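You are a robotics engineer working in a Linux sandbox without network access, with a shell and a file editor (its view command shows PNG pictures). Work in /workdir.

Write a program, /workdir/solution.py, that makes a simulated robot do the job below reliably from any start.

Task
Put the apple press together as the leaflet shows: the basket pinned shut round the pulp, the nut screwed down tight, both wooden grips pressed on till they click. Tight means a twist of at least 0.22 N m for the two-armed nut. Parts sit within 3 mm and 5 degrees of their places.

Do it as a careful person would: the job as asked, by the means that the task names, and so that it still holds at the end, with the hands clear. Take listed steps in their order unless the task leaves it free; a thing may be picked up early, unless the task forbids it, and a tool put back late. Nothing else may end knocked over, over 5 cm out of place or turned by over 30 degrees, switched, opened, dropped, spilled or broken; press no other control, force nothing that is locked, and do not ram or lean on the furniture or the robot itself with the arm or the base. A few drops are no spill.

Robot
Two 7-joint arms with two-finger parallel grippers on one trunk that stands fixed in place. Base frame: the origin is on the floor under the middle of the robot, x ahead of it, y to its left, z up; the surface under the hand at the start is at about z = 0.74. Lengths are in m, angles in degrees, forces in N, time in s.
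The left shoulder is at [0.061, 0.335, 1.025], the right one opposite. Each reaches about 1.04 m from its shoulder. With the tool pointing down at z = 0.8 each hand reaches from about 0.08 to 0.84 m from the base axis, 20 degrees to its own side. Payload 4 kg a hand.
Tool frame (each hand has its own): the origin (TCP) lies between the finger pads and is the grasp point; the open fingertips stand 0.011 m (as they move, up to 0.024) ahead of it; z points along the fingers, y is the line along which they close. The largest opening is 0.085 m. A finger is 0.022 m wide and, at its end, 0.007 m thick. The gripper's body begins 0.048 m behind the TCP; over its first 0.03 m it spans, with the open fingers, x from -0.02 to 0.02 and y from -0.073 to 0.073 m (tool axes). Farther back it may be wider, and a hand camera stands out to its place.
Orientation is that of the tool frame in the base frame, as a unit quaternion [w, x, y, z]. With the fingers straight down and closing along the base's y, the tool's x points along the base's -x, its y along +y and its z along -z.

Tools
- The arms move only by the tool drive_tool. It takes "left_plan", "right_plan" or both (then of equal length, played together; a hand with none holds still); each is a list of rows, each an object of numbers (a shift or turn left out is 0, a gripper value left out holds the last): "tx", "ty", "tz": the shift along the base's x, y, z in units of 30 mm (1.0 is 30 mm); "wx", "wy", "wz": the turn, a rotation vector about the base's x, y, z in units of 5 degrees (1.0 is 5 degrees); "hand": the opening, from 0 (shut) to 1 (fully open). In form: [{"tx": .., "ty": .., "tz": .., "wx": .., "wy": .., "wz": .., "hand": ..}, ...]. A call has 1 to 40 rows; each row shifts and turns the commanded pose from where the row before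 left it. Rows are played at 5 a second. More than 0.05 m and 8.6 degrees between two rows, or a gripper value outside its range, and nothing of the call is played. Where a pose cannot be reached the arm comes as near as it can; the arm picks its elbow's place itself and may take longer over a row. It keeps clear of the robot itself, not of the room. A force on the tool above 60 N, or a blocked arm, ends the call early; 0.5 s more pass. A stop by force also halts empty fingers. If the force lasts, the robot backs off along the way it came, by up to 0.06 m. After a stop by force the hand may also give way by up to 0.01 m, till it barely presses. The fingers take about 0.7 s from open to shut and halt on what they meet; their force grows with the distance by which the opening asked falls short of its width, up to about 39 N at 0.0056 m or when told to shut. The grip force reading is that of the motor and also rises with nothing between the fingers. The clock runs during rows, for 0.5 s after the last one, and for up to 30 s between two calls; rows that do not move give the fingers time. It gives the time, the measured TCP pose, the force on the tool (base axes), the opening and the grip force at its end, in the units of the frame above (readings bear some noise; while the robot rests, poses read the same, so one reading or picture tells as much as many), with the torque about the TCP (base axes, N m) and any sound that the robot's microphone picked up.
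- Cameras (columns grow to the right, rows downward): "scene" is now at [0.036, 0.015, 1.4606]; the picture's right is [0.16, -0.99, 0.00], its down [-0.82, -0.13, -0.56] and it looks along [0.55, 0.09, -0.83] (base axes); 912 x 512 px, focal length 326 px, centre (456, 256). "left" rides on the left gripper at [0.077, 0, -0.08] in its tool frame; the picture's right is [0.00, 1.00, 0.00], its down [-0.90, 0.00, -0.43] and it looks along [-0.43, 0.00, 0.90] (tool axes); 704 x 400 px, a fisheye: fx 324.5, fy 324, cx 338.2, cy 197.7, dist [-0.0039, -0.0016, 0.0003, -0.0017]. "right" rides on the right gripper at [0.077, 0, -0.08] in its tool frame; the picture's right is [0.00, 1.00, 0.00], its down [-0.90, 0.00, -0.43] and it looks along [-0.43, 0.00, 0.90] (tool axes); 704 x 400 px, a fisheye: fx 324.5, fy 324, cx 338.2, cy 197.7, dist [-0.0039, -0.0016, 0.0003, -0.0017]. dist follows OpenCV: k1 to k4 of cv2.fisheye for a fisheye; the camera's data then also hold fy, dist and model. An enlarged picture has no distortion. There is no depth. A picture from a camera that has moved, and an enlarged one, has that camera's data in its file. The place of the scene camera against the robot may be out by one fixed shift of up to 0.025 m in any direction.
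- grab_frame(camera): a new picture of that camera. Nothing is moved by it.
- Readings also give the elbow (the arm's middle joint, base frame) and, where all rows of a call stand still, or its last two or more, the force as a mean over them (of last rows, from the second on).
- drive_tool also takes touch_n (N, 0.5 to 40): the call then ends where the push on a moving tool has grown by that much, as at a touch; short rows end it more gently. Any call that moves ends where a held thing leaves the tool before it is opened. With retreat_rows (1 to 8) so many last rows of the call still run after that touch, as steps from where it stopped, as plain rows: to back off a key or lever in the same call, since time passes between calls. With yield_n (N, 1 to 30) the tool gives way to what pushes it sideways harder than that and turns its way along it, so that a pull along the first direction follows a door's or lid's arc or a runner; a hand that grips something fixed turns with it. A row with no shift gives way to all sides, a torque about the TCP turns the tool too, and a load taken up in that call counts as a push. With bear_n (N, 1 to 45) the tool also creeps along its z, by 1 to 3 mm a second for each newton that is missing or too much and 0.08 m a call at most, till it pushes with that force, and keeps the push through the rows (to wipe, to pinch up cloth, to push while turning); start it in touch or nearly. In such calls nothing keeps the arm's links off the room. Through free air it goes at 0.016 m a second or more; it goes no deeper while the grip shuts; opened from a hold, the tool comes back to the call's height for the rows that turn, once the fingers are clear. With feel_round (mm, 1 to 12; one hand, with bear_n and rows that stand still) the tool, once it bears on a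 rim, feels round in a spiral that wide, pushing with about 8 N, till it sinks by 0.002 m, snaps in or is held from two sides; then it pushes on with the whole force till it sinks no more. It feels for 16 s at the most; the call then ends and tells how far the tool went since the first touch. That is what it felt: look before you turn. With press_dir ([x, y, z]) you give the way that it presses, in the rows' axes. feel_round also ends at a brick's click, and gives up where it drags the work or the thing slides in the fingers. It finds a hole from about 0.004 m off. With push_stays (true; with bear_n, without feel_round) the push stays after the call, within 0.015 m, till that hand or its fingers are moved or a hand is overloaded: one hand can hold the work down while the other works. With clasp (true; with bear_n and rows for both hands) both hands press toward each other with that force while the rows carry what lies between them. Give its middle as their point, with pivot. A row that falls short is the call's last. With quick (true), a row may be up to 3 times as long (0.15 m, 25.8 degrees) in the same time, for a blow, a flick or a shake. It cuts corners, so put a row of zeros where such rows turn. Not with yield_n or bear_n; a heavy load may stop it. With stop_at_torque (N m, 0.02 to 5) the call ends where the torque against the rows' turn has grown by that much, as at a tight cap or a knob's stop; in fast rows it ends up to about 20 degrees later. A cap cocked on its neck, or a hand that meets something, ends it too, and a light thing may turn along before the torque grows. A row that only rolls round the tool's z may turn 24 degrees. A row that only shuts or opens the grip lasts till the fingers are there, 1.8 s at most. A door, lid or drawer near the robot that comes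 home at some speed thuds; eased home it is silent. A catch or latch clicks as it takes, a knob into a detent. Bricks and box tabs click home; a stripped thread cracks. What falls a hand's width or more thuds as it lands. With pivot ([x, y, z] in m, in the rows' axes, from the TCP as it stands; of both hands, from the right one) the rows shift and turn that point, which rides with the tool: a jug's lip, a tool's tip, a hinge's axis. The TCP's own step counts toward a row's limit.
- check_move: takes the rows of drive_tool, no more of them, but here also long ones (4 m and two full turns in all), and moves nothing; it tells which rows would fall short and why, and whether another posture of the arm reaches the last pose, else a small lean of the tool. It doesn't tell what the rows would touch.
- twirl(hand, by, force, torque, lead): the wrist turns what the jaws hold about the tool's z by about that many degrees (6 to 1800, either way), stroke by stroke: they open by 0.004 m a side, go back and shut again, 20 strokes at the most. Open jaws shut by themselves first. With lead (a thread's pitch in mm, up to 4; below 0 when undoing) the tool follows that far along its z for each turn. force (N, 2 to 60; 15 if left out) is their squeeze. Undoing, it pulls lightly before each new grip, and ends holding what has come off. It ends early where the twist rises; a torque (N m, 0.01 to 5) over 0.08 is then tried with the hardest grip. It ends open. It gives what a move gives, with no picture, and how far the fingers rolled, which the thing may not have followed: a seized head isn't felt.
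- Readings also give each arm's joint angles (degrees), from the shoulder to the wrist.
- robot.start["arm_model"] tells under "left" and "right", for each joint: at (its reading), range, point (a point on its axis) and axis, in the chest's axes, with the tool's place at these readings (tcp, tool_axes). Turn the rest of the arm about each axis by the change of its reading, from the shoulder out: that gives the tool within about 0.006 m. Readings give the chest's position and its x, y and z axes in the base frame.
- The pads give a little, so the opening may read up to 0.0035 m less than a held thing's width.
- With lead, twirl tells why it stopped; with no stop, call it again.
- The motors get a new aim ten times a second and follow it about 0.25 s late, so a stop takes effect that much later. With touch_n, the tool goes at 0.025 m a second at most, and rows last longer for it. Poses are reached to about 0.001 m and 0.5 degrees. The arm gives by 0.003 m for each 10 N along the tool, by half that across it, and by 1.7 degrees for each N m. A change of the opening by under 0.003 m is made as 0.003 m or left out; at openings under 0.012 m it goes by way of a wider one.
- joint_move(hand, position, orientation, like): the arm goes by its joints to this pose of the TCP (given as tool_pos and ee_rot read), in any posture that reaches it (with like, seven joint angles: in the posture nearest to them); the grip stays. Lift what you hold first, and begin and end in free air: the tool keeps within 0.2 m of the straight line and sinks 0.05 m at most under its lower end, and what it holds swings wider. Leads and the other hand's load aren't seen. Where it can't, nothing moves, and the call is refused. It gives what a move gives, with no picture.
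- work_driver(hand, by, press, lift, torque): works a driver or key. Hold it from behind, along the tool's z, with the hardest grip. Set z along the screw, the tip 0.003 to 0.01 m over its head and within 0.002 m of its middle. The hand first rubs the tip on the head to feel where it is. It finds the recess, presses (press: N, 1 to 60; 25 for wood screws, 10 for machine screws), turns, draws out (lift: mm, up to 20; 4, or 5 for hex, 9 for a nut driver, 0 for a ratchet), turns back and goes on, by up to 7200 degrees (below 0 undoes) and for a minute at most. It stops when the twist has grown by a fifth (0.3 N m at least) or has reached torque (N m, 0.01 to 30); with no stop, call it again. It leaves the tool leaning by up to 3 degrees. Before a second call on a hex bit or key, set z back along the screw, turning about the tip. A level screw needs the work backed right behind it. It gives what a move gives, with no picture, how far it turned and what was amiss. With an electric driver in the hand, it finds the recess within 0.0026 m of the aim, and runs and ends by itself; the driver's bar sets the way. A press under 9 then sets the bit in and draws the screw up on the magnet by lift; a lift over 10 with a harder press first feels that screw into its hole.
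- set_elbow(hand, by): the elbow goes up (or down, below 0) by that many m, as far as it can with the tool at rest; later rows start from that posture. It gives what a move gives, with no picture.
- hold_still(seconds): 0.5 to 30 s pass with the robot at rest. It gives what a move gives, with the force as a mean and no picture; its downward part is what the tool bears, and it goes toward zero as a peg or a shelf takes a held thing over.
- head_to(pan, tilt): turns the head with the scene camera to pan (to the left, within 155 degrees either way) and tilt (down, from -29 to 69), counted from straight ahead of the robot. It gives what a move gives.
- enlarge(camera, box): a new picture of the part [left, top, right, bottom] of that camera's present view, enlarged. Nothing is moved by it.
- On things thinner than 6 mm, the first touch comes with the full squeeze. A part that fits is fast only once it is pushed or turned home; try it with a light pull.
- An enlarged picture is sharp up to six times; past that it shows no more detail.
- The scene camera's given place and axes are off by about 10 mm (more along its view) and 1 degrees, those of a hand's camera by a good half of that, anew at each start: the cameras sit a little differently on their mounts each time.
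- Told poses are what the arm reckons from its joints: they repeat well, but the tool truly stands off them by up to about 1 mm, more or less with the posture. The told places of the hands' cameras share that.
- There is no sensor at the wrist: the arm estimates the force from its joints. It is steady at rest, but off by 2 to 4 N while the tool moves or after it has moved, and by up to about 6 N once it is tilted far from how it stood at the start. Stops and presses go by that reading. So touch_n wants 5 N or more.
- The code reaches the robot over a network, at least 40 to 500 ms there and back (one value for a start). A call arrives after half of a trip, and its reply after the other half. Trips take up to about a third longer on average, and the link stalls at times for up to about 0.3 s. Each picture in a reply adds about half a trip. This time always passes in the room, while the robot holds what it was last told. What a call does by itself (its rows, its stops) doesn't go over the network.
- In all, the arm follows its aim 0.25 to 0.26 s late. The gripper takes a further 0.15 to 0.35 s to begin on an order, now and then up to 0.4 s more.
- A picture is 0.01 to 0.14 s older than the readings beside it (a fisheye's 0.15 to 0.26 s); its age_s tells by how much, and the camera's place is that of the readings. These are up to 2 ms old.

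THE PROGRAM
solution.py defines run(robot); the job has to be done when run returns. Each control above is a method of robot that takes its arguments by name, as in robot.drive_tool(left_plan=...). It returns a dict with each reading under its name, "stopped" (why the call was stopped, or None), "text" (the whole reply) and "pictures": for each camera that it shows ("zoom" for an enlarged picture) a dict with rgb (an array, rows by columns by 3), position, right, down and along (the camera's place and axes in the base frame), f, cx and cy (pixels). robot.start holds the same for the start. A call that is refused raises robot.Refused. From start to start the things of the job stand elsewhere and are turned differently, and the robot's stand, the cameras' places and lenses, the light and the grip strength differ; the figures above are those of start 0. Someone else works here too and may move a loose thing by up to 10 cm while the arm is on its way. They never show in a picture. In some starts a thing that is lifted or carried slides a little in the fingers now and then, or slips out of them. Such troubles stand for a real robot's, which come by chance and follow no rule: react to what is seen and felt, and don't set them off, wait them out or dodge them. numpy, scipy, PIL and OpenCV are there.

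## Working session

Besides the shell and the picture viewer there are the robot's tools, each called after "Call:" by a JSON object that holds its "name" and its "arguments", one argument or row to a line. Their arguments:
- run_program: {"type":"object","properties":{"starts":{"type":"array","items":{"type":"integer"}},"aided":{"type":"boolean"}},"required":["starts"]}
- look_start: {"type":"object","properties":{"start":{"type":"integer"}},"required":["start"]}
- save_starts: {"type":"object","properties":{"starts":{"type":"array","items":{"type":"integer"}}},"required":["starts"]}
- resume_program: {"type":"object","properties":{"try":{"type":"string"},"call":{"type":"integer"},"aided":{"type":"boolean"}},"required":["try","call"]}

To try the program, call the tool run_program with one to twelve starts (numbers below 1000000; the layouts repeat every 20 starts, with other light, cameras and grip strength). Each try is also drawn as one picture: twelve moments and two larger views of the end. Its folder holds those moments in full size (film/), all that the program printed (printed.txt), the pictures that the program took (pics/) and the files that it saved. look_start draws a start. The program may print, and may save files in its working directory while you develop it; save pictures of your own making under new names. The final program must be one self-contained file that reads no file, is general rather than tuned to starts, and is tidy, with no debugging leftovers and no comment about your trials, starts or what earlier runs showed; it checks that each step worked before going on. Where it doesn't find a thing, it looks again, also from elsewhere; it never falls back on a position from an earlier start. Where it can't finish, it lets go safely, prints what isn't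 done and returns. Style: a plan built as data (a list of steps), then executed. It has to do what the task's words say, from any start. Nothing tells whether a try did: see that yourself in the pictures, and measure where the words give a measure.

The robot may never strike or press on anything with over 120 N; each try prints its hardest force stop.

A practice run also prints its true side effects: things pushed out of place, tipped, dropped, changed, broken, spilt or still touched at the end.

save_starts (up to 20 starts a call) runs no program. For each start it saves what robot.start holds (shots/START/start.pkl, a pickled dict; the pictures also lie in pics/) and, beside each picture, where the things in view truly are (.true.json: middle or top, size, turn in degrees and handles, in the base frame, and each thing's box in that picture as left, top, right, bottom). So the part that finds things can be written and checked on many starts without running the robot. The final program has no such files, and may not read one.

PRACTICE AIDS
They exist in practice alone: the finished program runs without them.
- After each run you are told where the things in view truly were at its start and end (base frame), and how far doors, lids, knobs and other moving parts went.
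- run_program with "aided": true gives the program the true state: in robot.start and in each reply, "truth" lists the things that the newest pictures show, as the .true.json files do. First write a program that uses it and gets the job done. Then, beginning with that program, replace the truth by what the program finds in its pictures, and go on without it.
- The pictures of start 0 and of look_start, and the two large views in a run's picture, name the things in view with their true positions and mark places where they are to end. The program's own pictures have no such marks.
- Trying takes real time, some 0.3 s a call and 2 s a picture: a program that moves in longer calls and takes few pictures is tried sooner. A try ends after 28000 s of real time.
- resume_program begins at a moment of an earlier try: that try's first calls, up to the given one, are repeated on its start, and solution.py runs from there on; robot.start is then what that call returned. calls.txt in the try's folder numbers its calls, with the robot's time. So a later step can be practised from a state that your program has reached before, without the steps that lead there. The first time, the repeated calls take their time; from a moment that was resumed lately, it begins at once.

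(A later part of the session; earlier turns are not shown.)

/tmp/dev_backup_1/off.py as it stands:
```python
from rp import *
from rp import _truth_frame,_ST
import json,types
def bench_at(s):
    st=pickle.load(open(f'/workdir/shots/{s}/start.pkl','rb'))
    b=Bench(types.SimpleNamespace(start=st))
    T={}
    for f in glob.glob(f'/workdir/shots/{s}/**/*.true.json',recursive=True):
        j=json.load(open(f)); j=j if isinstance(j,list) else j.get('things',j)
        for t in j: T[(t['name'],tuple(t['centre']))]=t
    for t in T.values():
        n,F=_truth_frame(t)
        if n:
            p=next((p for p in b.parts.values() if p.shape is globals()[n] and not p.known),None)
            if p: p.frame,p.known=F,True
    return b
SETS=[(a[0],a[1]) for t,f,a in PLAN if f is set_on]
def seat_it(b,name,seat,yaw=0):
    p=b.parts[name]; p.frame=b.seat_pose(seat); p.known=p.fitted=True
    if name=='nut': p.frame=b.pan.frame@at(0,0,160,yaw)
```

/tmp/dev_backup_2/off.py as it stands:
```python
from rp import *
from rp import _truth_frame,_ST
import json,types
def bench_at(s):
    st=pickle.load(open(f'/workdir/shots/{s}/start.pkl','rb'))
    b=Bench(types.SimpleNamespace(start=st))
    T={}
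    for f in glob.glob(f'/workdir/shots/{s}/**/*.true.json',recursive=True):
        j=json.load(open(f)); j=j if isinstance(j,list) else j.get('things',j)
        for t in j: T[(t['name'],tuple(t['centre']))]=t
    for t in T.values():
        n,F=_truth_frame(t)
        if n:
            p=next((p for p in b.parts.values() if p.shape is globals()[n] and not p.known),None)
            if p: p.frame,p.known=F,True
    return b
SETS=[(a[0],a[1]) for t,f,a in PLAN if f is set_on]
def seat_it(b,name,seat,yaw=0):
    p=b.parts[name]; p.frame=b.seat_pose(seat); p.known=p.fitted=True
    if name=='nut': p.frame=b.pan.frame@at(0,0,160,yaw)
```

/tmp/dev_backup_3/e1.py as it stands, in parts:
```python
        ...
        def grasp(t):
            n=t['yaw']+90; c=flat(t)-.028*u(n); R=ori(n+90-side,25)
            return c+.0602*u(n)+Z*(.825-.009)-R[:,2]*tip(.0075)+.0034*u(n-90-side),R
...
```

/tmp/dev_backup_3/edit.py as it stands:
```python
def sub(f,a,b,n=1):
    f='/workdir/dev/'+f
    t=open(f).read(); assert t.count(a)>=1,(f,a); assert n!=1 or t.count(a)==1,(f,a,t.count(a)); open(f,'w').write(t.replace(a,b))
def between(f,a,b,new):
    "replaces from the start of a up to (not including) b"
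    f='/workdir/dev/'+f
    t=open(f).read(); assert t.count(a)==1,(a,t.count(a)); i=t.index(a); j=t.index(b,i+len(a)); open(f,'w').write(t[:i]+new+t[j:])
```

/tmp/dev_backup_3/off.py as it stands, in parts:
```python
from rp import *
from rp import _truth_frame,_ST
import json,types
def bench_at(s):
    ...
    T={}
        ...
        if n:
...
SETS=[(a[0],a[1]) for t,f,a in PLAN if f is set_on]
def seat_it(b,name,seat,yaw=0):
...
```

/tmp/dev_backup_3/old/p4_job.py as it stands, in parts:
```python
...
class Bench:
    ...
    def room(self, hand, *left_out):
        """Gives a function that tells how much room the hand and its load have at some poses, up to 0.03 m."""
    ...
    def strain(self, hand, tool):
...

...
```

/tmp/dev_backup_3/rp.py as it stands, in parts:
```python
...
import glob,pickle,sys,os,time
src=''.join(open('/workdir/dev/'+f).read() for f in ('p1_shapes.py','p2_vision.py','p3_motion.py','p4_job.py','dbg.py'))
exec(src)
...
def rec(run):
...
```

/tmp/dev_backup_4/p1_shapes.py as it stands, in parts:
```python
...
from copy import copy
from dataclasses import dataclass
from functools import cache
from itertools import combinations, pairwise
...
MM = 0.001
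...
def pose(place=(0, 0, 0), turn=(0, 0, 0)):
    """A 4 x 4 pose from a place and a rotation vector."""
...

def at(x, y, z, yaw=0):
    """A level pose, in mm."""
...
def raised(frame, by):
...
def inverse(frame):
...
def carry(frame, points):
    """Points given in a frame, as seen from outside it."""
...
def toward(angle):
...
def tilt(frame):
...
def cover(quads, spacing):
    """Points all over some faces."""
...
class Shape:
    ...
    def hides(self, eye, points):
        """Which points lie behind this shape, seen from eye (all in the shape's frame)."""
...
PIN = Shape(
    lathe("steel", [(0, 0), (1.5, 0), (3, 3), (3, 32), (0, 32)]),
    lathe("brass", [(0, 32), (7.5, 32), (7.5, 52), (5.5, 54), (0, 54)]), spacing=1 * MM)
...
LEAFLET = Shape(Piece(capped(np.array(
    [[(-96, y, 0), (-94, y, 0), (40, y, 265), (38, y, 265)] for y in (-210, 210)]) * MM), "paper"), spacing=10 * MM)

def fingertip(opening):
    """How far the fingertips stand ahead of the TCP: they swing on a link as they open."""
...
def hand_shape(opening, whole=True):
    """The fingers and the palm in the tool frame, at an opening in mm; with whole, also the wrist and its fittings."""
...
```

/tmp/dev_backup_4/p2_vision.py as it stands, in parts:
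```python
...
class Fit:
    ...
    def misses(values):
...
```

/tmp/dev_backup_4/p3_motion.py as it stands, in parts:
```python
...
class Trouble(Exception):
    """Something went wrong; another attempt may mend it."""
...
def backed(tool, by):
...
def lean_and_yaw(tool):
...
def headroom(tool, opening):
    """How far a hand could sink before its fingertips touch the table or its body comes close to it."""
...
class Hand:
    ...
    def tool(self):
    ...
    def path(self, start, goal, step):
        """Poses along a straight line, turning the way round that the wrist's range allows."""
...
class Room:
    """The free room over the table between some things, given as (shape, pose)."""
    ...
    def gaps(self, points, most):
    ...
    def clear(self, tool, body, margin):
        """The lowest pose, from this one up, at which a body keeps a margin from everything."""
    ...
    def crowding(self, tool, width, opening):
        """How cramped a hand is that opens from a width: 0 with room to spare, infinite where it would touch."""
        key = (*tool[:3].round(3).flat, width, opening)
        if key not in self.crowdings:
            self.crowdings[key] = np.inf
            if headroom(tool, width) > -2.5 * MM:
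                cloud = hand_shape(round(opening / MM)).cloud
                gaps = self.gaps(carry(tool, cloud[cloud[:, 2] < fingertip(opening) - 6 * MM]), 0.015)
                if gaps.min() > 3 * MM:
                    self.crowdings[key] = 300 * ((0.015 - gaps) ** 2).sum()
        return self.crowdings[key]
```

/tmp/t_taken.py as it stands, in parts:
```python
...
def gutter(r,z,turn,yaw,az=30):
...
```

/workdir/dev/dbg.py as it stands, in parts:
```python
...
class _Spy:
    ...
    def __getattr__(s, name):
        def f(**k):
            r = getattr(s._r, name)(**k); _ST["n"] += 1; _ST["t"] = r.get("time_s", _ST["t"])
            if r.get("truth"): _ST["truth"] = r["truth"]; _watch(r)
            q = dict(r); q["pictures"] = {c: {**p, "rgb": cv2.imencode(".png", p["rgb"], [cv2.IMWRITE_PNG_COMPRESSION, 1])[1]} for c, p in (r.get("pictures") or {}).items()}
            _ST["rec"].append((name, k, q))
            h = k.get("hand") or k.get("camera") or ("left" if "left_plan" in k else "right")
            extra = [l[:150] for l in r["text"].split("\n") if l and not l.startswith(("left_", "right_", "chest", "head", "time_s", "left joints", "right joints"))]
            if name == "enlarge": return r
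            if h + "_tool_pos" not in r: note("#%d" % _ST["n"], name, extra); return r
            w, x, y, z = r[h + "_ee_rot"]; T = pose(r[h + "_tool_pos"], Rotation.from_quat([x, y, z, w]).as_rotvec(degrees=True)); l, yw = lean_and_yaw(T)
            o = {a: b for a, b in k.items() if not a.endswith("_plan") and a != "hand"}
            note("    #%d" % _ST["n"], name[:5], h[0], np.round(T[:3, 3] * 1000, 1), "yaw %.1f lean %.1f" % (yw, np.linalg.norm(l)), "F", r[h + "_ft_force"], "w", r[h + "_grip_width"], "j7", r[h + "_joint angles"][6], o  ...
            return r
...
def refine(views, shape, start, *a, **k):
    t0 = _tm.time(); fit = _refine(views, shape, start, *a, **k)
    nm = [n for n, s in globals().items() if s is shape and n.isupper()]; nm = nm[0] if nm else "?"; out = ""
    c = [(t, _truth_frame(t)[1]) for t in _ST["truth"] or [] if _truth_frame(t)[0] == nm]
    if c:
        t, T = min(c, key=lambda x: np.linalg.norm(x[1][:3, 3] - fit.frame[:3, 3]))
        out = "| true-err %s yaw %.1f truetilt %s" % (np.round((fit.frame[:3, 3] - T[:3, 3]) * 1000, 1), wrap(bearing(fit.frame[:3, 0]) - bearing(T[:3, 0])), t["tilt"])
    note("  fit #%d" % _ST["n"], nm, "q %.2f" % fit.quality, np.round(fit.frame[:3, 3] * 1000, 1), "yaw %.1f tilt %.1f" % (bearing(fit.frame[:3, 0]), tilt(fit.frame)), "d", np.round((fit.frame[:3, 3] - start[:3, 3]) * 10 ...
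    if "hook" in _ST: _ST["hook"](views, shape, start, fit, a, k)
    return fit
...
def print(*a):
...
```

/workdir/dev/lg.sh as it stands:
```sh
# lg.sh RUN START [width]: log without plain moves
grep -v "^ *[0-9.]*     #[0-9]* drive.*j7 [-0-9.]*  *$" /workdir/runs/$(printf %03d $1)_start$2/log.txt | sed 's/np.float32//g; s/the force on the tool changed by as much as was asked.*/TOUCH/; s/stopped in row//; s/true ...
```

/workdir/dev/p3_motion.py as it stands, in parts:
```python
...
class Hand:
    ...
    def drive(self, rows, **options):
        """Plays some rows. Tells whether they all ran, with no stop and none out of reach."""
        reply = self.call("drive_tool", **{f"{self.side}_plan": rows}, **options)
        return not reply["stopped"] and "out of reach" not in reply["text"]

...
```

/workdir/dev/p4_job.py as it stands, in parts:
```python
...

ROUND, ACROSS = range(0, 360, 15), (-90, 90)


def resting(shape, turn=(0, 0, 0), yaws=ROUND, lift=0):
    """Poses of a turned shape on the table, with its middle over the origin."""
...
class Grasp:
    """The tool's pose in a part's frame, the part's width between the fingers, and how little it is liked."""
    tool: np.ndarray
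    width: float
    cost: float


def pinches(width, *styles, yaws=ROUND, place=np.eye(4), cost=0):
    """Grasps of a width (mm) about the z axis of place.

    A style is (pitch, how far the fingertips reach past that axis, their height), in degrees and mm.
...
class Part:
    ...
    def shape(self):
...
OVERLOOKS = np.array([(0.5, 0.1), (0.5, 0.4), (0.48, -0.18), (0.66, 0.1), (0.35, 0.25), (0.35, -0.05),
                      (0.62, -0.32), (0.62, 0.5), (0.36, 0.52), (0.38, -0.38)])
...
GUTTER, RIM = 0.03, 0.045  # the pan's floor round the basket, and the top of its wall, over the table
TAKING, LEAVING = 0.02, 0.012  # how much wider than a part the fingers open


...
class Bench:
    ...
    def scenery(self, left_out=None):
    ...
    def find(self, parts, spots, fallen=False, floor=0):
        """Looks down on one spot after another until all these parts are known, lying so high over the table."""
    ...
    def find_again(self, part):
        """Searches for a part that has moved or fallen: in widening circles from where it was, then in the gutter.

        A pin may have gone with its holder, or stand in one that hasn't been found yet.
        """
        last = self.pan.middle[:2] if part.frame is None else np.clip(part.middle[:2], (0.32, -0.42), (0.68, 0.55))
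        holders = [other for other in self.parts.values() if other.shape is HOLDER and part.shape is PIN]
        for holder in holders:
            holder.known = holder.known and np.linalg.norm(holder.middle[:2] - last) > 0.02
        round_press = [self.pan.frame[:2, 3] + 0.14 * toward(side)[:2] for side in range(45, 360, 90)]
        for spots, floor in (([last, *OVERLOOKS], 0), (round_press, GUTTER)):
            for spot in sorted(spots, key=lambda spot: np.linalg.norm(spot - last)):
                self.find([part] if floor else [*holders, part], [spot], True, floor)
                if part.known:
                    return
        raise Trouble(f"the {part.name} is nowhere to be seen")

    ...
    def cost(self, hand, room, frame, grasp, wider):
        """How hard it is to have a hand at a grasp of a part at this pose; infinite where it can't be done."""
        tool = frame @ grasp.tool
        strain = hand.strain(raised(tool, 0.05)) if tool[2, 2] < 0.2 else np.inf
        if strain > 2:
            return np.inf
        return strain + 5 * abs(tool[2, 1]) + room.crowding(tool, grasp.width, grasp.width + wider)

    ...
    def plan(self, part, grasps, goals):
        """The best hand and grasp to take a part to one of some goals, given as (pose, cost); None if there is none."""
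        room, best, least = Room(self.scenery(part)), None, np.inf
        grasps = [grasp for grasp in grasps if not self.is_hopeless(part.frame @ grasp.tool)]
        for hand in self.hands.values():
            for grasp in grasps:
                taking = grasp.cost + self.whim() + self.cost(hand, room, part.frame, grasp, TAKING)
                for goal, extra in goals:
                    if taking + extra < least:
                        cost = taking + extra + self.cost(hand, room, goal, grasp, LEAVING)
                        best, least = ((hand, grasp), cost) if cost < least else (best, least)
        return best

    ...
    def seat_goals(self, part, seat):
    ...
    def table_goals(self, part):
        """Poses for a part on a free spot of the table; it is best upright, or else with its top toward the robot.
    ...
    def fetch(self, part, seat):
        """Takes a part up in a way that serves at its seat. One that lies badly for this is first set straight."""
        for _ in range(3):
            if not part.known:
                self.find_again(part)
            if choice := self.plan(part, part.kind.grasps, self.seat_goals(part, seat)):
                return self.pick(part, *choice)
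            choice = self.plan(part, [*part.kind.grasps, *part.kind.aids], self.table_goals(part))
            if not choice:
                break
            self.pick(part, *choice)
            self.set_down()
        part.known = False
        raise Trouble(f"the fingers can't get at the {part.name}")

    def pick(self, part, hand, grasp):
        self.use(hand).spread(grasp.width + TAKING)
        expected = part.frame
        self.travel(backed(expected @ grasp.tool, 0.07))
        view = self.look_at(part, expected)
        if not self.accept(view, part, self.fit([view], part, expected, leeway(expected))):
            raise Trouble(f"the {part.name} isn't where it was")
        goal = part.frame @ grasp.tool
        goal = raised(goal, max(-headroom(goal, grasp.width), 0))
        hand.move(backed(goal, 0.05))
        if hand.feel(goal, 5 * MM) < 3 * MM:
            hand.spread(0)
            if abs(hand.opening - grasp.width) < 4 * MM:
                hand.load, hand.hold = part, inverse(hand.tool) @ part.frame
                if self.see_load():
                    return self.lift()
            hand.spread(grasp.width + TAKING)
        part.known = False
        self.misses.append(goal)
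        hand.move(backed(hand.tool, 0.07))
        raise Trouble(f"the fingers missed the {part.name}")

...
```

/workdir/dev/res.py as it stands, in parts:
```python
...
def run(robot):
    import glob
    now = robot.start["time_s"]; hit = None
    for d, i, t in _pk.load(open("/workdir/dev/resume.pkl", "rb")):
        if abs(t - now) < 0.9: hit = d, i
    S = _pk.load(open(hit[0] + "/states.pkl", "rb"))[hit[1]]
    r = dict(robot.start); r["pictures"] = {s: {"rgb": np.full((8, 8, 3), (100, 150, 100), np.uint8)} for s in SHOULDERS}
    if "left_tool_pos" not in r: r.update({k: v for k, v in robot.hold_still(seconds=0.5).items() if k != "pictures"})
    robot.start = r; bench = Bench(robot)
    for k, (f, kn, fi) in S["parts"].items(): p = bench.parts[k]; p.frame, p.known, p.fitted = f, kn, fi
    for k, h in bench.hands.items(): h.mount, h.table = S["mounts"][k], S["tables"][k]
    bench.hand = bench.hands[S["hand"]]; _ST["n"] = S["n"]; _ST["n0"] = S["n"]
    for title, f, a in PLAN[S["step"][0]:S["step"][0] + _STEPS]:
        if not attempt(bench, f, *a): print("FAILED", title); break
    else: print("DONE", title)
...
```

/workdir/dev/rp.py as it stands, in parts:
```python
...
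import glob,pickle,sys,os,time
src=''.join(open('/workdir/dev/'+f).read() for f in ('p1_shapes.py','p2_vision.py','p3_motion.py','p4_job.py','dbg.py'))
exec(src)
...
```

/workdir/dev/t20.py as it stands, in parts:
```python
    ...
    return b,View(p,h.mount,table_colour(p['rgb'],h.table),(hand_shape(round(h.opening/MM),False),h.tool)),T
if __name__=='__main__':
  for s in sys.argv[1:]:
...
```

```bash
cd /workdir/dev; cat > /tmp/j.py <<'EOF'
import sys; sys.path.insert(0,'/workdir/dev')
from rp import *
for run,ns,side in (('34.3',range(186,204),'left'),('34.16',range(128,162),'left'),('34.19',range(203,223),'right')):
    st,R=rec(run); print(run); last=None
    for n in ns:
        name,k,r=R[n-1]
        if name=='enlarge' or (side+'_plan' not in k and k.get('hand')!=side): continue
        j=r[side+'_joint angles']
        if last is not None and np.abs(np.subtract(j,last)).max()<2: continue
        last=j
        w,x,y,z=r[side+'_ee_rot']; T=pose(r[side+'_tool_pos'],Rotation.from_quat([x,y,z,w]).as_rotvec(degrees=True)); l,yw=lean_and_yaw(T)
        print(n,name[:5],np.round(T[:3,3]*1000),'yaw %.0f lean %s'%(yw,np.round(l[:2])),j,'elbow',np.round(np.array(r[side+'_elbow'])*1000),'OOR' if 'out of reach' in r['text'] else '')
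print([ (j['range']) for j in st['arm_model']['left']['joints']] if 'joints' in st['arm_model']['left'] else st['arm_model']['left'])
EOF
python /tmp/j.py; grep -c "arm was stopped" ../runs/0{18,2[4-7],32}_start*/printed.txt | grep -v ":0"
```

```text
34.3
187 drive [476. 217. 918.] yaw 169 lean [-26.  -5.] [4.7, 22.7, 11.0, 111.7, -41.1, 50.6, 44.3] elbow [ 223.  322. 1413.] 
190 drive [480. 227. 867.] yaw 105 lean [-48. -12.] [-25.8, 38.7, -9.0, 118.7, -64.4, 50.5, 149.1] elbow [ 294.  449. 1354.] 
192 drive [484. 210. 854.] yaw 104 lean [-47. -12.] [-23.7, 40.1, -10.1, 119.0, -66.8, 47.4, 150.3] elbow [ 305.  444. 1347.] 
193 drive [493. 174. 822.] yaw 104 lean [-47. -12.] [-20.4, 45.5, -13.5, 119.1, -74.8, 41.1, 156.1] elbow [ 338.  439. 1321.] 
196 drive [473. 197. 849.] yaw 104 lean [-47. -12.] [-22.9, 40.2, -11.0, 121.9, -70.7, 45.1, 153.7] elbow [ 307.  440. 1347.] 
197 drive [542. 286. 793.] yaw -164 lean [-11.  39.] [9.1, 71.3, 29.9, 48.1, -31.6, 106.9, -1.7] elbow [ 455.  273. 1157.] 
198 drive [543. 288. 765.] yaw -164 lean [-11.  39.] [8.5, 74.0, 29.0, 47.1, -31.7, 105.3, -1.7] elbow [ 462.  276. 1138.] 
200 drive [568. 294. 796.] yaw -164 lean [-11.  39.] [5.7, 75.6, 28.6, 35.6, -32.0, 113.4, -5.2] elbow [ 467.  296. 1126.] 
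201 drive [569. 294. 884.] yaw -164 lean [-11.  38.] [-4.0, 68.6, -9.5, 32.7, -3.3, 117.1, -19.3] elbow [ 450.  362. 1179.] OOR
202 drive [568. 295. 890.] yaw -163 lean [-11.  38.] [-4.8, 68.1, -12.3, 32.9, -1.5, 117.2, -20.7] elbow [ 448.  368. 1183.] OOR
34.16
129 drive [468. -91. 777.] yaw 118 lean [-42. -24.] [-4.1, 77.9, -65.3, 120.7, -30.3, -46.1, 91.6] elbow [ 468.  368. 1119.] 
130 drive [608. 255. 791.] yaw -102 lean [ 1. -2.] [-15.6, 57.4, -47.1, 83.1, -131.7, -59.4, 59.0] elbow [ 397.  432. 1256.] 
131 drive [618. 284. 792.] yaw -91 lean [ 5. -0.] [-14.3, 57.7, -43.3, 78.9, -133.4, -63.0, 51.5] elbow [ 401.  424. 1254.] 
132 drive [620. 282. 767.] yaw -91 lean [ 5. -0.] [-13.7, 59.9, -42.2, 79.0, -131.9, -60.8, 50.5] elbow [ 410.  422. 1240.] 
134 drive [621. 279. 807.] yaw -91 lean [ 5. -0.] [-13.9, 56.9, -44.1, 77.6, -134.1, -65.0, 52.0] elbow [ 398.  421. 1259.] 
135 drive [ 565.  285. 1084.] yaw 174 lean [ -1. -14.] [-38.2, 38.5, -83.4, 79.6, -133.8, -82.8, 145.1] elbow [ 255.  497. 1358.] 
144 drive [542. 219. 912.] yaw -134 lean [ 25. -34.] [5.4, 38.1, -45.9, 113.0, -99.1, -69.4, 36.0] elbow [ 316.  313. 1359.] 
146 drive [622. 265. 883.] yaw 164 lean [8. 4.] [-14.6, 60.9, -63.2, 65.9, -124.7, -88.8, 154.9] elbow [ 411.  431. 1235.] 
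148 drive [ 420.  599. 1119.] yaw -150 lean [-0.  0.] [-74.5, 35.6, -76.9, 68.6, -144.9, -100.2, 157.3] elbow [ 114.  564. 1371.] 
159 drive [ 513.  193. 1085.] yaw 145 lean [ -5. -12.] [-3.8, 14.5, -26.2, 85.7, -172.9, -68.0, -167.9] elbow [ 162.  343. 1433.] 
160 drive [ 517.  182. 1085.] yaw 153 lean [ -5. -13.] [4.3, 14.1, -17.3, 85.4, -175.3, -67.3, -175.3] elbow [ 161.  328. 1433.] OOR
34.19
203 drive [ 580. -299.  764.] yaw -90 lean [1. 1.] [-23.3, 59.4, -48.8, 88.2, 49.6, 56.9, 49.4] elbow [ 387. -479. 1243.] 
204 drive [ 581. -300.  804.] yaw -90 lean [1. 1.] [-24.2, 56.0, -50.8, 86.8, 46.4, 60.9, 51.6] elbow [ 373. -479. 1264.] 
205 drive [ 525. -304. 1084.] yaw -176 lean [  1. -14.] [-32.3, 16.3, -47.2, 87.6, 15.2, 67.7, -12.6] elbow [ 152. -397. 1430.] 
214 drive [ 529. -244.  863.] yaw -176 lean [-24. -18.] [10.1, 37.1, -27.8, 107.0, 60.8, 56.0, -72.0] elbow [ 309. -292. 1362.] 
216 drive [ 518. -377.  842.] yaw -136 lean [ 34. -26.] [-75.7, 70.7, -76.5, 114.7, 52.6, 31.5, 26.0] elbow [ 148. -715. 1170.] 
219 drive [ 504. -306.  843.] yaw -176 lean [  3. -44.] [-44.6, 75.7, -86.5, 145.0, 128.3, 83.8, -103.5] elbow [ 341. -623. 1135.] OOR
{'at': [10.4, 19.23, -27.71, 70.53, 8.91, 92.12, 143.62], 'range': [[-175.0, 175.0], [-126.0, 126.0], [-175.0, 175.0], [2.0, 145.0], [-175.0, 175.0], [-117.0, 117.0], [-175.0, 175.0]], 'point': [[0.06, 0.33, -0.1284], [0.061, 0.3353, 0.0], [0.1303, 0.329, 0.1986], [0.1947, 0.3115, 0.3983], [0.3584, 0.1828, 0.4075], [0.4435, 0.1198, 0.4117], [0.4439, 0.1196, 0.2443]], 'axis': [[0.0, 0.0, -1.0], [0.1805, 0.9836, 0.0], [0.3239, -0.0595, 0.9442], [0.5917, 0.7914, -0.1532], [0.8039, -0.5934, 0.0398], [0.5938, 0.8046, 0.0016], [0.0032, -0.0004, -1.0]], 'slides': [False, False, False, False, False, False, False], 'tcp': [0.4444, 0.1195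, 0.1022], 'tool_axes': [[-1.0, 0.0008, -0.0032], [0.0008, 1.0, -0.0004], [0.0032, -0.0004, -1.0]]}
../runs/018_start21/printed.txt:5
../runs/018_start24/printed.txt:10
../runs/018_start29/printed.txt:5
../runs/024_start25/printed.txt:1
../runs/024_start34/printed.txt:1
```

```bash
cd /workdir; f() { awk -v a=$2 -v b=$3 '$1+0>=a && $1+0<=b' runs/034_start$1/log.txt | sed 's/stopped in row//; s/the force on the tool changed by as much as was asked.*/TOUCH/; s/true-err/E/' | cut -c1-${4:-170}; }; echo "== 15"; f 15 412 423; f 15 730 739.5; echo "== 10"; f 10 285 297.3; awk '$1+0>=403' runs/034_start10/log.txt | grep -E "TRUTH|SAY|> inspect|> plan" | cut -c1-110 | head -9;  echo "== 16"; f 16 418 426.5; awk '$1+0>=449' runs/034_start16/log.txt | grep -E "TRUTH|SAY|> inspect|> plan" | cut -c1-110 | head -22; cat dev/t11.py
```

```text
== 15
 414.9     #166 drive l [431.4 196.1 860.6] yaw 120.8 lean 29.0 F [-1.1, 0.2, -0.3] w 0.0743 j7 94.3  
 414.9   fit #167 PIN q 0.83 [411.4 142.1 787.5] yaw -168.8 tilt 100.7 d [-0.3  0.3 -1. ] | E [-24.6 -11.9  19.5] yaw 21.2 truetilt 102
 414.9   > evidence first pin 0.19 q 0.83 score 0.23 share 1.00 tilt 101 [435. 154. 782.]  cpu 0.0
 417.6     #168 drive l [432.5 185.7 842.4] yaw 118.5 lean 28.9 F [-1.3, -0.3, -0.2] w 0.0743 j7 97.9  
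 420.8     #169 drive l [435.3 165.8 807. ] yaw 118.7 lean 28.8 F [-0.3, 0.7, 0.2] w 0.0743 j7 101.3 {'touch_n': 6} [" 11 (left hand): TOUCH
 423.0     #170 drive l [431.  199.9 867.4] yaw 118.8 lean 28.8 F [2.0, 0.4, -2.1] w 0.0743 j7 95.3  
 423.0 SAY Setback: the fingers missed the first pin.
 423.0 STEP set_on ('first pin',) 2 call 170
 733.1     #303 drive l [420.6 167.1 797. ] yaw 32.0 lean 53.8 F [0.7, 0.8, 1.6] w 0.0265 j7 148.0 {'touch_n': 6} [" 13 (left hand): TOUCH
 734.9       TRUTH iron press pan [479.  96. 830.] tilt 0 yaw -117.0 foot 0.74
 734.9       TRUTH basket half with black eyes [516.  77. 813.] tilt 0 yaw -117.0 foot 0.77
 734.9       TRUTH basket half with red eyes [465. 102. 813.] tilt 0 yaw 64.0 foot 0.77
 734.9     #304 drive l [416.9 169.9 800. ] yaw 31.9 lean 53.8 F [-4.7, 7.3, 9.4] w 0.0 j7 148.0  
 737.3       TRUTH brass-headed pin [438. 150. 782.] tilt 102 yaw -68.0 foot 0.767
 737.3     #305 drive l [417.  170.2 800.1] yaw 32.2 lean 53.9 F [2.1, 0.0, 0.4] w 0.0259 j7 148.0  
 739.4     #306 drive l [404.7 221.6 838.8] yaw 32.2 lean 53.9 F [-0.2, -0.8, 0.9] w 0.0259 j7 147.8  
 739.4 SAY Setback: the fingers missed the first pin.
 739.4 STEP set_on ('first pin',) 4 call 306
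== 10
 290.8     #144 drive l [509.8 -17.2 825.5] yaw 110.5 lean 29.3 F [2.0, -1.9, 1.0] w 0.026 j7 38.9  
 290.8   fit #145 PIN q 0.95 [462.9 -14.9 746.7] yaw -128.1 tilt 90.0 d [-0.5  1.3 -0.2] | E [-9.1 26.1  8.7] yaw 31.9 truetilt 90
 290.8   > evidence first pin 0.55 q 0.95 score 0.58 share 1.00 tilt 90 [472. -40. 747.]  cpu 0.0
 292.4     #146 drive l [501.  -17.8 810.3] yaw 109.9 lean 30.0 F [1.8, -1.8, 0.8] w 0.026 j7 39.9  
 295.5     #147 drive l [480.  -25.8 769.8] yaw 109.9 lean 30.0 F [1.2, -2.0, 1.1] w 0.0257 j7 40.1 {'touch_n': 6} [" 13 (left hand): TOUCH
 297.2     #148 drive l [513.  -13.4 830.8] yaw 109.9 lean 30.0 F [1.9, -1.7, 0.1] w 0.026 j7 39.8  
 297.2 SAY Setback: the fingers missed the first pin.
 297.2 STEP set_on ('first pin',) 3 call 148
 403.1       TRUTH brass-headed pin [421. 164. 782.] tilt 102 yaw 113.0 foot 0.768
 403.1 SAY Setback: the second pin slipped out of the fingers.
 428.7   > inspect second pin True [472.95 -41.31 746.63] tilt 90 cpu 1.3
 428.7   > plan second pin None cpu 0.0
 428.7   > plan second pin ('right', 'pitch 90', 'wrist -107', 'strain 0.40') cpu 0.2
 445.5       TRUTH dark spacer block [444. -76. 747.] tilt 0 yaw -86.0 foot 0.74
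 445.5       TRUTH brass-headed pin [468. -44. 747.] tilt 90 yaw -164.0 foot 0.737
 447.3 SAY Setback: the fingers missed the second pin.
 464.9   > inspect second pin True [469.2  -44.59 745.86] tilt 89 cpu 4.9
== 16
 420.6     #192 drive l [661.  194.4 834.6] yaw 147.8 lean 14.4 F [0.1, 0.2, 0.2] w 0.0262 j7 172.5  
 420.6   fit #193 PIN q 0.98 [661.  167.  744.3] yaw 120.7 tilt 87.8 d [-1.3  0.2 -2.7] | E [ 22.  -15.    7.3] yaw 62.7 truetilt 90
 420.6   > evidence second pin 0.65 q 0.98 score 0.66 share 1.00 tilt 88 [638. 182. 745.]  cpu 0.0
 422.5     #194 drive l [658.4 188.6 814.8] yaw 147.6 lean 14.4 F [1.1, -0.2, 0.2] w 0.0262 j7 173.3  
 424.6       TRUTH leaflet [774.   4. 873.] tilt 0 yaw -90.0 foot 0.74
 424.6     #195 drive l [655.1 184.4 791.8] yaw 147.4 lean 13.9 F [0.4, -0.3, -0.7] w 0.0262 j7 171.6 {'touch_n': 6} [" 7 (left hand): TOUCH
 426.4     #196 drive l [665.5 197.7 859.9] yaw 147.5 lean 14.0 F [0.2, -0.6, -0.6] w 0.0262 j7 175.2  
 426.4 SAY Setback: the fingers missed the second pin.
 426.4 STEP set_on ('second pin',) 2 call 196
 449.1   > inspect second pin True [639.48 181.51 747.3 ] tilt 89 cpu 1.2
 449.1   > plan second pin None cpu 0.0
 449.1   > plan second pin None cpu 0.1
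 449.1 SAY Setback: the fingers can't get at the second pin.
 469.2   > inspect second pin True [639.26 181.71 746.71] tilt 89 cpu 1.5
 469.2   > plan second pin None cpu 0.1
 469.2   > plan second pin None cpu 0.2
 469.2 SAY Setback: the fingers can't get at the second pin.
 491.4   > inspect second pin True [639.37 181.5  747.26] tilt 90 cpu 1.5
 491.4   > plan second pin None cpu 0.1
 491.4   > plan second pin ('left', 'pitch 90', 'wrist 73', 'strain 0.07') cpu 0.3
 541.2 SAY Setback: the left arm was stopped on its way.
 563.1   > inspect second pin True [620.34 281.21 746.54] tilt 89 cpu 1.2
 563.1   > plan second pin ('left', 'pitch 45', 'wrist 4', 'strain 0.21') cpu 0.1
 593.1       TRUTH brass-headed pin [522. 201. 838.] tilt 0 yaw 174.0 foot 0.811
 601.3 SAY OK pin the other side of the basket
from off import *
import sys
rng=np.random.default_rng(0)
for target in sys.argv[1:]:
  for fi in range(len(KINDS[target].falls)):
    out=[]
    for s in range(0,20,1):
        b=bench_at(s)
        for name,seat in SETS:
            if name==target: break
            seat_it(b,name,seat,s*37)
        p=b.parts[name]; room=Room(b.scenery(p))
        while True:
            k=rng.random(); xy=p.middle[:2]*k+b.pan.frame[:2,3]*(1-k)+rng.normal(0,.04,2)
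            F=pose((*xy,0),rng.uniform(0,360)*Z*(len(p.kind.falls[fi])>1))@p.kind.falls[fi][0]
            if room.gaps(carry(F,p.shape.cloud),.02).min()>.003 and apart(pose((*xy,0)),b.pan.frame)>.1: break
        p.frame=F; t0=time.time(); r=''
        for _ in range(3):
            c=b.plan(p,p.kind.grasps,b.seat_goals(p,seat))
            if c: r+='D%s%.0f'%(c[0].side[0],180-tilt(c[1].tool)); break
            G=b.table_goals(p); c=b.plan(p,[*p.kind.grasps,*p.kind.aids],G)
            if not c: r+='NONE'; break
            h,g=c; room=Room(b.scenery(p)); p.frame=min(G,key=lambda x:x[1]+b.cost(h,room,x[0],g,LEAVING))[0]; r+='a%.0f>%.0f,'%(180-tilt(g.tool),tilt(p.frame))
        out.append('%s(r%.0f %.0fs)'%(r,apart(pose((*xy,0)),b.pan.frame)*1000,time.time()-t0))
    print(target,fi,' '.join(out))
```

```bash
cd /workdir/dev; cat > t40.py <<'EOF'
# Monte Carlo: pins lying in the gutter / near the pan; plan, then judge with dense geometry
from off import *
from multiprocessing import Pool
DENSE={}
def dense(shape):
    if id(shape) not in DENSE: DENSE[id(shape)]=cover(shape.quads,(1 if shape is not LEAFLET else 4)*MM)
    return DENSE[id(shape)]
def boxes(opening):
    gap,tip=opening/2,fingertip(opening*MM)/MM; B=[((-20,20),(-40,40),(-80,-48))]
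    for s in (-1,1):
        B+=[((-11,11),(s*gap,s*(gap+7)),(tip-20,tip)),((-13,13),(s*gap,s*(gap+15)),(tip-38,tip-18)),((-19,19),(s*gap,s*(gap+33)),(tip-62,tip-38)),((-19,19),(s*20,s*(62+.28*gap)),(-80,tip-62))]
    B+=[((-40,40),(-45,45),(-140,-78)),((40,97),(-20,20),(-115,-82)),((40,100),(-62,62),(-190,-125)),((-55,-40),(-22,22),(-140,-83))]
    return np.sort(np.array(B,float),2)
def short(b,p,goal,opening):
    "how far before the goal the hand first touches (mm)"
    pts=np.concatenate([carry(F,dense(s)) for s,F in b.scenery(p)]); q=carry(inverse(goal),pts)/MM; worst=-9
    for (x0,x1),(y0,y1),(z0,z1) in boxes(opening/MM):
        m=(q[:,0]>x0)&(q[:,0]<x1)&(q[:,1]>y0)&(q[:,1]<y1)&(q[:,2]>z0-50)&(q[:,2]<z1)
        if m.any(): worst=max(worst,z1-q[m,2].min())
    return worst
PD=cover(PIN.quads,1*MM)/MM
def inside(P):
    r=np.hypot(P[:,0],P[:,1]); z=P[:,2]
    return ((r<64)|((r<65.7)&(z>44)&(z<57))|((r>87)&(r<92)&(z<42.8))).any()
def gutter_pose(rng):
    while True:
        r,phi=rng.uniform(66,80),rng.choice([rng.uniform(10,45),rng.uniform(45,90)])*rng.choice([1,-1])
        for slope in np.arange(0,45,1.):
            F=at(r,0,0,np.sign(phi)*90-phi)@pose(turn=-(90+slope)*Y)@at(0,0,-54); P=carry(F,PD*MM)/MM; dz=30-P[:,2].min(); P[:,2]+=dz
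            if not inside(P): break
        else: continue
        if slope<8 or slope>30: continue
        return at(0,0,dz,rng.uniform(30,150))@F,slope
def case(a):
    mode,i=a; rng=np.random.default_rng(i); b=bench_at(i%20)
    for name,seat in SETS[:2]: seat_it(b,name,seat)
    p=b.parts['first pin']; seat=SETS[2][1]; room=Room(b.scenery(p)); info=0
    if mode=='gutter': F,info=gutter_pose(rng); F=b.pan.frame@F
    elif mode=='head': F=b.pan.frame@at(0,0,0,rng.choice([rng.uniform(30,75),rng.uniform(105,150)]))@at(rng.uniform(73.5,79.5),0,84)@pose(turn=180*Y)
    else:
        while True:
            lo,hi=(98,135) if mode=='near' else (135,260)
            info=rng.uniform(lo,hi); az=rng.uniform(20,160) if mode!='right' else rng.uniform(200,340)
            if mode=='pulp': info=rng.uniform(15,48)
            F=pose(b.pan.frame[:3,3]*(1,1,0)+info*MM*toward(az)+(mode=='pulp')*.09*Z,rng.uniform(0,360)*Z)@resting(PIN,90*Y,[0])[0]
            P=carry(F,PIN.cloud)
            if mode=='pulp':
                rr=np.linalg.norm(P[:,:2]-b.pan.frame[:2,3],axis=1)
                if rr.min()>.008 and rr.max()<.0565: break
            elif room.gaps(P,.02).min()>.002 and P[:,0].min()>.28: break
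    p.frame,p.known=F,True; out=''
    for b.setbacks in range(1,6):
        c=choose(b,p,seat)
        if not c: out+='N'; continue
        h,g=c; goal=F@g.tool; goal=raised(goal,max(-headroom(goal,g.width),0))
        d=short(b,p,goal,g.width+getattr(g,'play',TAKING))
        if d<3: return out+'+',info,round(g.width*1000),round(180-tilt(g.tool)),round(d,1)
        out+='m'; b.misses.append(goal)
    return out,info,0,0,0
def choose(b,p,seat):
    G=[*p.kind.grasps,*p.kind.aids]
    if 'TIGHT' in globals(): G+=[replace(g,play=TIGHT,cost=g.cost+2) for g in G]
    return b.plan(p,p.kind.grasps,b.seat_goals(p,seat)) or b.plan(p,G,b.table_goals(p))
if __name__=='__main__':
    from collections import Counter
    with Pool(os.cpu_count()) as P:
        for mode in sys.argv[1:]:
            t0=time.time(); R=P.map(case,[(mode,i) for i in range(80)],2)
            print(mode,'ok %d/80'%sum(r[0].endswith('+') for r in R),dict(Counter(r[0] for r in R)),'|',dict(Counter(r[2:4] for r in R if r[2])),'| fails',sorted(round(r[1]) for r in R if not r[2]),'%.0fs'%(time.time()-t0))
EOF
nproc; python t40.py gutter head near far right pulp
```

```text
2
gutter ok 72/80 {'+': 45, 'mm+': 21, 'mmNNN': 3, 'm+': 1, 'mmmm+': 5, 'NNNNN': 4, 'mmmmN': 1} | {(6, 130): 67, (6, 90): 5} | fails [14, 15, 21, 23, 23, 27, 27, 28] 66s
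head ok 69/80 {'mm+': 29, 'mmmmm': 3, '+': 30, 'm+': 3, 'mmmm+': 6, 'mmNNN': 5, 'mmmmN': 2, 'NNNNN': 1, 'mmm+': 1} | {(6, 130): 69} | fails [0, 0, 0, 0, 0, 0, 0, 0, 0, 0, 0] 77s
near ok 73/80 {'+': 71, 'NNNNN': 6, 'mm+': 2, 'mmNNN': 1} | {(15, 60): 10, (54, 90): 22, (6, 130): 5, (15, 45): 10, (6, 90): 7, (15, 135): 7, (15, 30): 9, (15, 90): 3} | fails [101, 104, 107, 110, 112, 124, 125] 24s
far ok 79/80 {'+': 73, 'mm+': 6, 'mmNNN': 1} | {(54, 90): 15, (15, 45): 24, (15, 60): 22, (15, 30): 14, (15, 90): 4} | fails [250] 18s
right ok 75/80 {'+': 72, 'mm+': 3, 'NNNNN': 3, 'mmmmm': 2} | {(15, 90): 15, (15, 60): 20, (54, 90): 22, (15, 45): 11, (6, 90): 7} | fails [198, 205, 232, 236, 241] 20s
pulp ok 2/80 {'NNNNN': 66, 'mmNNN': 12, '+': 2} | {(6, 90): 2} | fails [15, 16, 16, 17, 17, 18, 18, 19, 19, 19, 19, 19, 19, 19, 20, 21, 21, 21, 21, 22, 22, 23, 23, 23, 24, 24, 24, 24, 24, 25, 25, 25, 26, 26, 26, 27, 27, 27, 28, 28, 28, 28, 28, 28, 28, 29, 29, 29, 29, 30, 30, 31, 31, 32, 32, 32, 32, 32, 32, 33, 33, 34, 34, 35, 35, 35, 35, 35, 36, 36, 37, 37, 38, 38, 38, 39, 40, 41] 84s
```

```bash
cd /workdir/dev; python - <<'EOF'
from edit import *
f='p4_job.py'
sub('p1_shapes.py','from dataclasses import dataclass\n','from dataclasses import dataclass, replace\n')
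sub(f,'''ROUND, ACROSS = range(0, 360, 15), (-90, 90)
''','''ROUND, ACROSS = range(0, 360, 15), (-90, 90)
TAKING, LEAVING, TIGHT = 0.02, 0.012, 0.008  # how much wider than a part the fingers open
''')
sub(f,'''TAKING, LEAVING = 0.02, 0.012  # how much wider than a part the fingers open
''','')
sub(f,'''    """The tool's pose in a part's frame, the part's width between the fingers, and how little it is liked."""
    tool: np.ndarray
    width: float
    cost: float
''','''    """The tool's pose in a part's frame, the part's width between the fingers, and how little it is liked.

    play is how much wider the fingers are open when they come to the part.
    """
    tool: np.ndarray
    width: float
    cost: float
    play: float = TAKING
''')
sub(f,"self.cost(hand, room, part.frame, grasp, TAKING)","self.cost(hand, room, part.frame, grasp, grasp.play)")
sub(f,"grasp.width + TAKING","grasp.width + grasp.play",2)
sub(f,'''            choice = self.plan(part, [*part.kind.grasps, *part.kind.aids], self.table_goals(part))
''','''            grasps = [*part.kind.grasps, *part.kind.aids]
            grasps += [replace(grasp, play=TIGHT, cost=grasp.cost + 2) for grasp in grasps]
            choice = self.plan(part, grasps, self.table_goals(part))
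''')
sub(f,'''        strain = hand.strain(raised(tool, 0.05)) if tool[2, 2] < 0.2 else np.inf
        if strain > 2:
''','''        strain = hand.strain(raised(tool, 0.05)) if tool[2, 2] < 0.2 else np.inf
        if strain > 2 or hand.strain(backed(tool, 0.06)) > 3:
''')
between(f,'''        round_press = [self.pan''','''        raise Trouble(f"the {part.name} is nowhere''','''        hunts = [([*holders, part], spot, 0) for spot in (last, *OVERLOOKS)]
        hunts += [([part], (self.pan.frame[:3, 3] + 0.14 * toward(side))[:2], GUTTER) for side in range(45, 360, 90)]
        for parts, spot, floor in sorted(hunts, key=lambda hunt: np.linalg.norm(hunt[1] - last) + 3 * hunt[2]):
            self.find(parts, [spot], True, floor)
            if part.known:
                return
''')
sub(f,"in widening circles from where it was, then in the gutter.","in widening circles from where it was, and in the gutter.")
EOF
python t40.py gutter head near far right pulp
```

```text
gutter ok 74/80 {'+': 46, 'mm+': 19, 'mmNNN': 2, 'm+': 1, 'mmmmN': 2, 'mmmm+': 6, 'mmm+': 2, 'mmmmm': 2} | {(6, 130): 70, (6, 90): 4} | fails [14, 15, 15, 23, 26, 27] 75s
head ok 68/80 {'mm+': 32, 'mmmmm': 6, '+': 26, 'm+': 3, 'mmNNN': 4, 'mmmm+': 5, 'mmmmN': 1, 'mmm+': 2, 'NNNNN': 1} | {(6, 130): 68} | fails [0, 0, 0, 0, 0, 0, 0, 0, 0, 0, 0, 0] 85s
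near ok 73/80 {'+': 71, 'NNNNN': 6, 'mm+': 2, 'mmNNN': 1} | {(54, 90): 22, (6, 130): 6, (15, 45): 9, (15, 60): 9, (6, 90): 8, (15, 135): 7, (15, 30): 9, (15, 90): 3} | fails [104, 107, 110, 111, 112, 124, 125] 28s
far ok 79/80 {'+': 73, 'mm+': 5, 'm+': 1, 'mmNNN': 1} | {(54, 90): 16, (15, 45): 23, (15, 60): 22, (15, 30): 14, (15, 90): 4} | fails [250] 19s
right ok 75/80 {'+': 71, 'mm+': 4, 'mmmmm': 3, 'NNNNN': 2} | {(15, 90): 16, (15, 60): 21, (54, 90): 21, (15, 45): 11, (6, 90): 6} | fails [188, 205, 232, 236, 241] 29s
pulp ok 2/80 {'mmNNN': 16, 'NNNNN': 62, '+': 2} | {(6, 90): 2} | fails [15, 16, 16, 17, 17, 18, 18, 19, 19, 19, 19, 19, 19, 19, 20, 21, 21, 21, 21, 22, 22, 23, 23, 23, 24, 24, 24, 24, 24, 25, 25, 25, 26, 26, 26, 27, 27, 27, 28, 28, 28, 28, 28, 28, 28, 29, 29, 29, 29, 30, 30, 31, 31, 32, 32, 32, 32, 32, 32, 33, 33, 34, 34, 35, 35, 35, 35, 35, 36, 36, 37, 37, 38, 38, 38, 39, 40, 41] 117s
```

```bash
cd /workdir/dev; python - <<'EOF'
t=open('t40.py').read()
t=t.replace('''    pts=np.concatenate([carry(F,dense(s)) for s,F in b.scenery(p)]); q=carry(inverse(goal),pts)/MM; worst=-9
    for (x0,x1),(y0,y1),(z0,z1) in boxes(opening/MM):
        m=(q[:,0]>x0)&(q[:,0]<x1)&(q[:,1]>y0)&(q[:,1]<y1)&(q[:,2]>z0-50)&(q[:,2]<z1)
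        if m.any(): worst=max(worst,z1-q[m,2].min())
    return worst''','''    worst=-9; what=None
    for s,F in b.scenery(p):
        if np.linalg.norm(carry(F,s.middle)-goal[:3,3])>s.radius+.25: continue
        q=carry(inverse(goal)@F,dense(s))/MM
        for i,((x0,x1),(y0,y1),(z0,z1)) in enumerate(boxes(opening/MM)):
            m=(q[:,0]>x0)&(q[:,0]<x1)&(q[:,1]>y0)&(q[:,1]<y1)&(q[:,2]>z0-50)&(q[:,2]<z1)
            if m.any() and z1-q[m,2].min()>worst:
                worst=z1-q[m,2].min(); deep=np.minimum(np.minimum(q[m,0]-x0,x1-q[m,0]),np.minimum(q[m,1]-y0,y1-q[m,1])).max()
                what=([n for n,x in globals().items() if x is s and n.isupper()][0][:5],'palm pad f2 f3 f4 pad f2 f3 f4 wrist cam mount plate'.split()[i],'at' if (q[m,2]>z0).any() else 'way','%d/%.0f'%(worst,deep))
    WHAT.append(what) if worst>=3 else None
    return worst''')
t=t.replace("DENSE={}","DENSE={}; WHAT=[]")
t=t.replace("p.frame,p.known=F,True; out=''","p.frame,p.known=F,True; out=''; WHAT.clear()")
t=t.replace("round(180-tilt(g.tool)),round(d,1)","round(180-tilt(g.tool)),round(d,1),WHAT[:1]").replace("return out,info,0,0,0","return out,info,0,0,0,WHAT[:1]")
t=t.replace("%(time.time()-t0))","%(time.time()-t0))\n            print('    first misses:',' '.join(':'.join(r[5][0]) for r in R if r[5]))")
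open('t40.py','w').write(t)
EOF
python t40.py gutter head near far right | grep misses
```

```text
    first misses: PAN:pad:at:4/3 PAN:pad:at:11/3 PAN:pad:at:3/2 PAN:pad:at:5/3 PAN:pad:at:4/3 PAN:pad:at:7/3 PAN:pad:at:3/1 PAN:pad:at:5/3 RED_H:f3:at:6/2 PAN:pad:at:6/3 PAN:pad:at:3/2 PAN:pad:at:7/3 PAN:pad:at:3/2 PAN:pad:at:5/3 BLACK:pad:at:7/0 PAN:pad:at:8/2 PAN:pad:at:5/3 PAN:pad:at:6/3 PAN:pad:at:11/3 PAN:pad:at:10/3 PAN:pad:at:9/3 RED_H:f3:at:6/3 PAN:pad:at:3/2 PAN:pad:at:3/1 PAN:pad:at:8/3 PAN:pad:at:4/2 RED_H:f3:at:3/1 PAN:pad:at:5/3 PAN:pad:at:3/2 PAN:pad:at:5/3 PAN:pad:at:6/3 PAN:pad:at:5/3 PAN:pad:at:3/2 PAN:pad:at:8/3
    first misses: RED_H:pad:at:6/3 PAN:pad:at:9/3 RED_H:pad:at:6/3 PAN:pad:at:14/3 RED_H:pad:at:4/3 PAN:pad:at:14/3 BLACK:pad:at:4/3 PAN:pad:at:13/3 PAN:pad:at:13/3 PAN:pad:at:15/3 RED_H:pad:at:4/3 RED_H:pad:at:5/3 RED_H:pad:at:3/2 BLACK:pad:at:5/3 PAN:pad:at:13/3 PAN:pad:at:14/3 PAN:pad:at:13/3 PAN:pad:at:15/3 PAN:pad:at:10/3 BLACK:pad:at:6/3 PAN:pad:at:14/3 PAN:pad:at:9/3 PAN:pad:at:13/3 RED_H:pad:at:6/3 PAN:pad:at:9/3 PAN:pad:at:13/3 PAN:pad:at:9/3 PAN:pad:at:13/3 RED_H:pad:at:5/3 PAN:pad:at:13/3 RED_H:pad:at:14/3 BLACK:pad:at:8/3 PAN:pad:at:13/3 PAN:pad:at:12/3 PAN:pad:at:13/3 LEAFL:mount:at:114/7 BLACK:pad:at:3/2 PAN:pad:at:9/3 PAN:pad:at:13/3 LEAFL:mount:way:114/6 BLACK:pad:at:3/2 RED_H:pad:at:3/3 PAN:pad:at:13/3 RED_H:pad:at:4/3 PAN:pad:at:12/3 PAN:pad:at:13/3 PAN:pad:at:15/3 PAN:pad:at:9/3 PAN:pad:at:13/3 PAN:pad:at:10/3 PAN:pad:at:13/3 PAN:pad:at:9/3 PAN:pad:at:14/3
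    first misses: RED_H:f4:at:8/1 LEAFL:mount:at:114/18 LEAFL:cam:at:17/10
    first misses: LEAFL:mount:at:114/27 LEAFL:wrist:at:111/11 RED_H:f4:way:59/2 LEAFL:mount:at:114/12 LEAFL:f4:at:10/4 LEAFL:pad:at:22/1 LEAFL:pad:way:30/3
    first misses: BLACK:f4:way:72/1 DISC:pad:at:4/2 LEAFL:f4:at:17/6 LEAFL:f4:at:39/14 LEAFL:pad:at:17/3 LEAFL:f4:at:26/4 LEAFL:pad:at:13/3
```

```bash
cd /workdir/dev; python - <<'EOF'
from edit import *
sub('p1_shapes.py','"paper"), spacing=10 * MM)','"paper"), spacing=4 * MM)')
between('p3_motion.py','''                cloud = hand_shape(round(opening / MM)).cloud
                gaps''','''                    self.crowdings[key] = 300''','''                hand = hand_shape(round(opening / MM))
                gaps = self.gaps(carry(tool, hand.cloud[hand.cloud[:, 2] < fingertip(opening) - 6 * MM]), 0.015)
                if gaps.min() > 3 * MM and not hand.hides(10 * Z, carry(inverse(tool), self.tree.data) + MM * Z).any():
''')
EOF
tail -18 p3_motion.py; python t40.py gutter head near far right
```

```text
        """The lowest pose, from this one up, at which a body keeps a margin from everything."""
        while True:
            points = carry(tool, body)
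            if min(self.gaps(points, margin).min(), points[:, 2].min() - TABLE) >= margin:
                return tool
            tool = raised(tool, 0.007)

    def crowding(self, tool, width, opening):
        """How cramped a hand is that opens from a width: 0 with room to spare, infinite where it would touch."""
        key = (*tool[:3].round(3).flat, width, opening)
        if key not in self.crowdings:
            self.crowdings[key] = np.inf
            if headroom(tool, width) > -2.5 * MM:
                hand = hand_shape(round(opening / MM))
                gaps = self.gaps(carry(tool, hand.cloud[hand.cloud[:, 2] < fingertip(opening) - 6 * MM]), 0.015)
                if gaps.min() > 3 * MM and not hand.hides(10 * Z, carry(inverse(tool), self.tree.data) + MM * Z).any():
                    self.crowdings[key] = 300 * ((0.015 - gaps) ** 2).sum()
        return self.crowdings[key]
gutter ok 74/80 {'+': 70, 'NNNNN': 4, 'mmNNN': 2, 'mm+': 4} | {(6, 130): 71, (6, 90): 3} | fails [14, 14, 15, 16, 23, 27] 84s
    first misses: BLACK:pad:at:7/0 PAN:pad:at:3/1 RED_H:f3:at:3/1 PAN:pad:at:3/2 PAN:pad:at:5/3 PAN:pad:at:3/2
head ok 73/80 {'+': 72, 'NNNNN': 6, 'mmmmN': 1, 'm+': 1} | {(6, 130): 73} | fails [0, 0, 0, 0, 0, 0, 0] 88s
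    first misses: BLACK:pad:at:7/2 RED_H:pad:at:5/2
near ok 73/80 {'+': 73, 'NNNNN': 7} | {(54, 90): 22, (6, 130): 6, (15, 45): 9, (15, 60): 10, (6, 90): 8, (15, 135): 7, (15, 30): 9, (15, 90): 2} | fails [104, 107, 110, 111, 112, 124, 125] 55s
    first misses: 
far ok 79/80 {'+': 79, 'NNNNN': 1} | {(54, 90): 15, (15, 45): 21, (15, 60): 23, (15, 30): 16, (15, 90): 4} | fails [250] 47s
    first misses: 
right ok 79/80 {'+': 78, 'mm+': 1, 'NNNNN': 1} | {(15, 90): 17, (15, 60): 22, (54, 90): 22, (15, 45): 12, (6, 90): 6} | fails [236] 81s
    first misses: BLACK:f4:way:72/1
```

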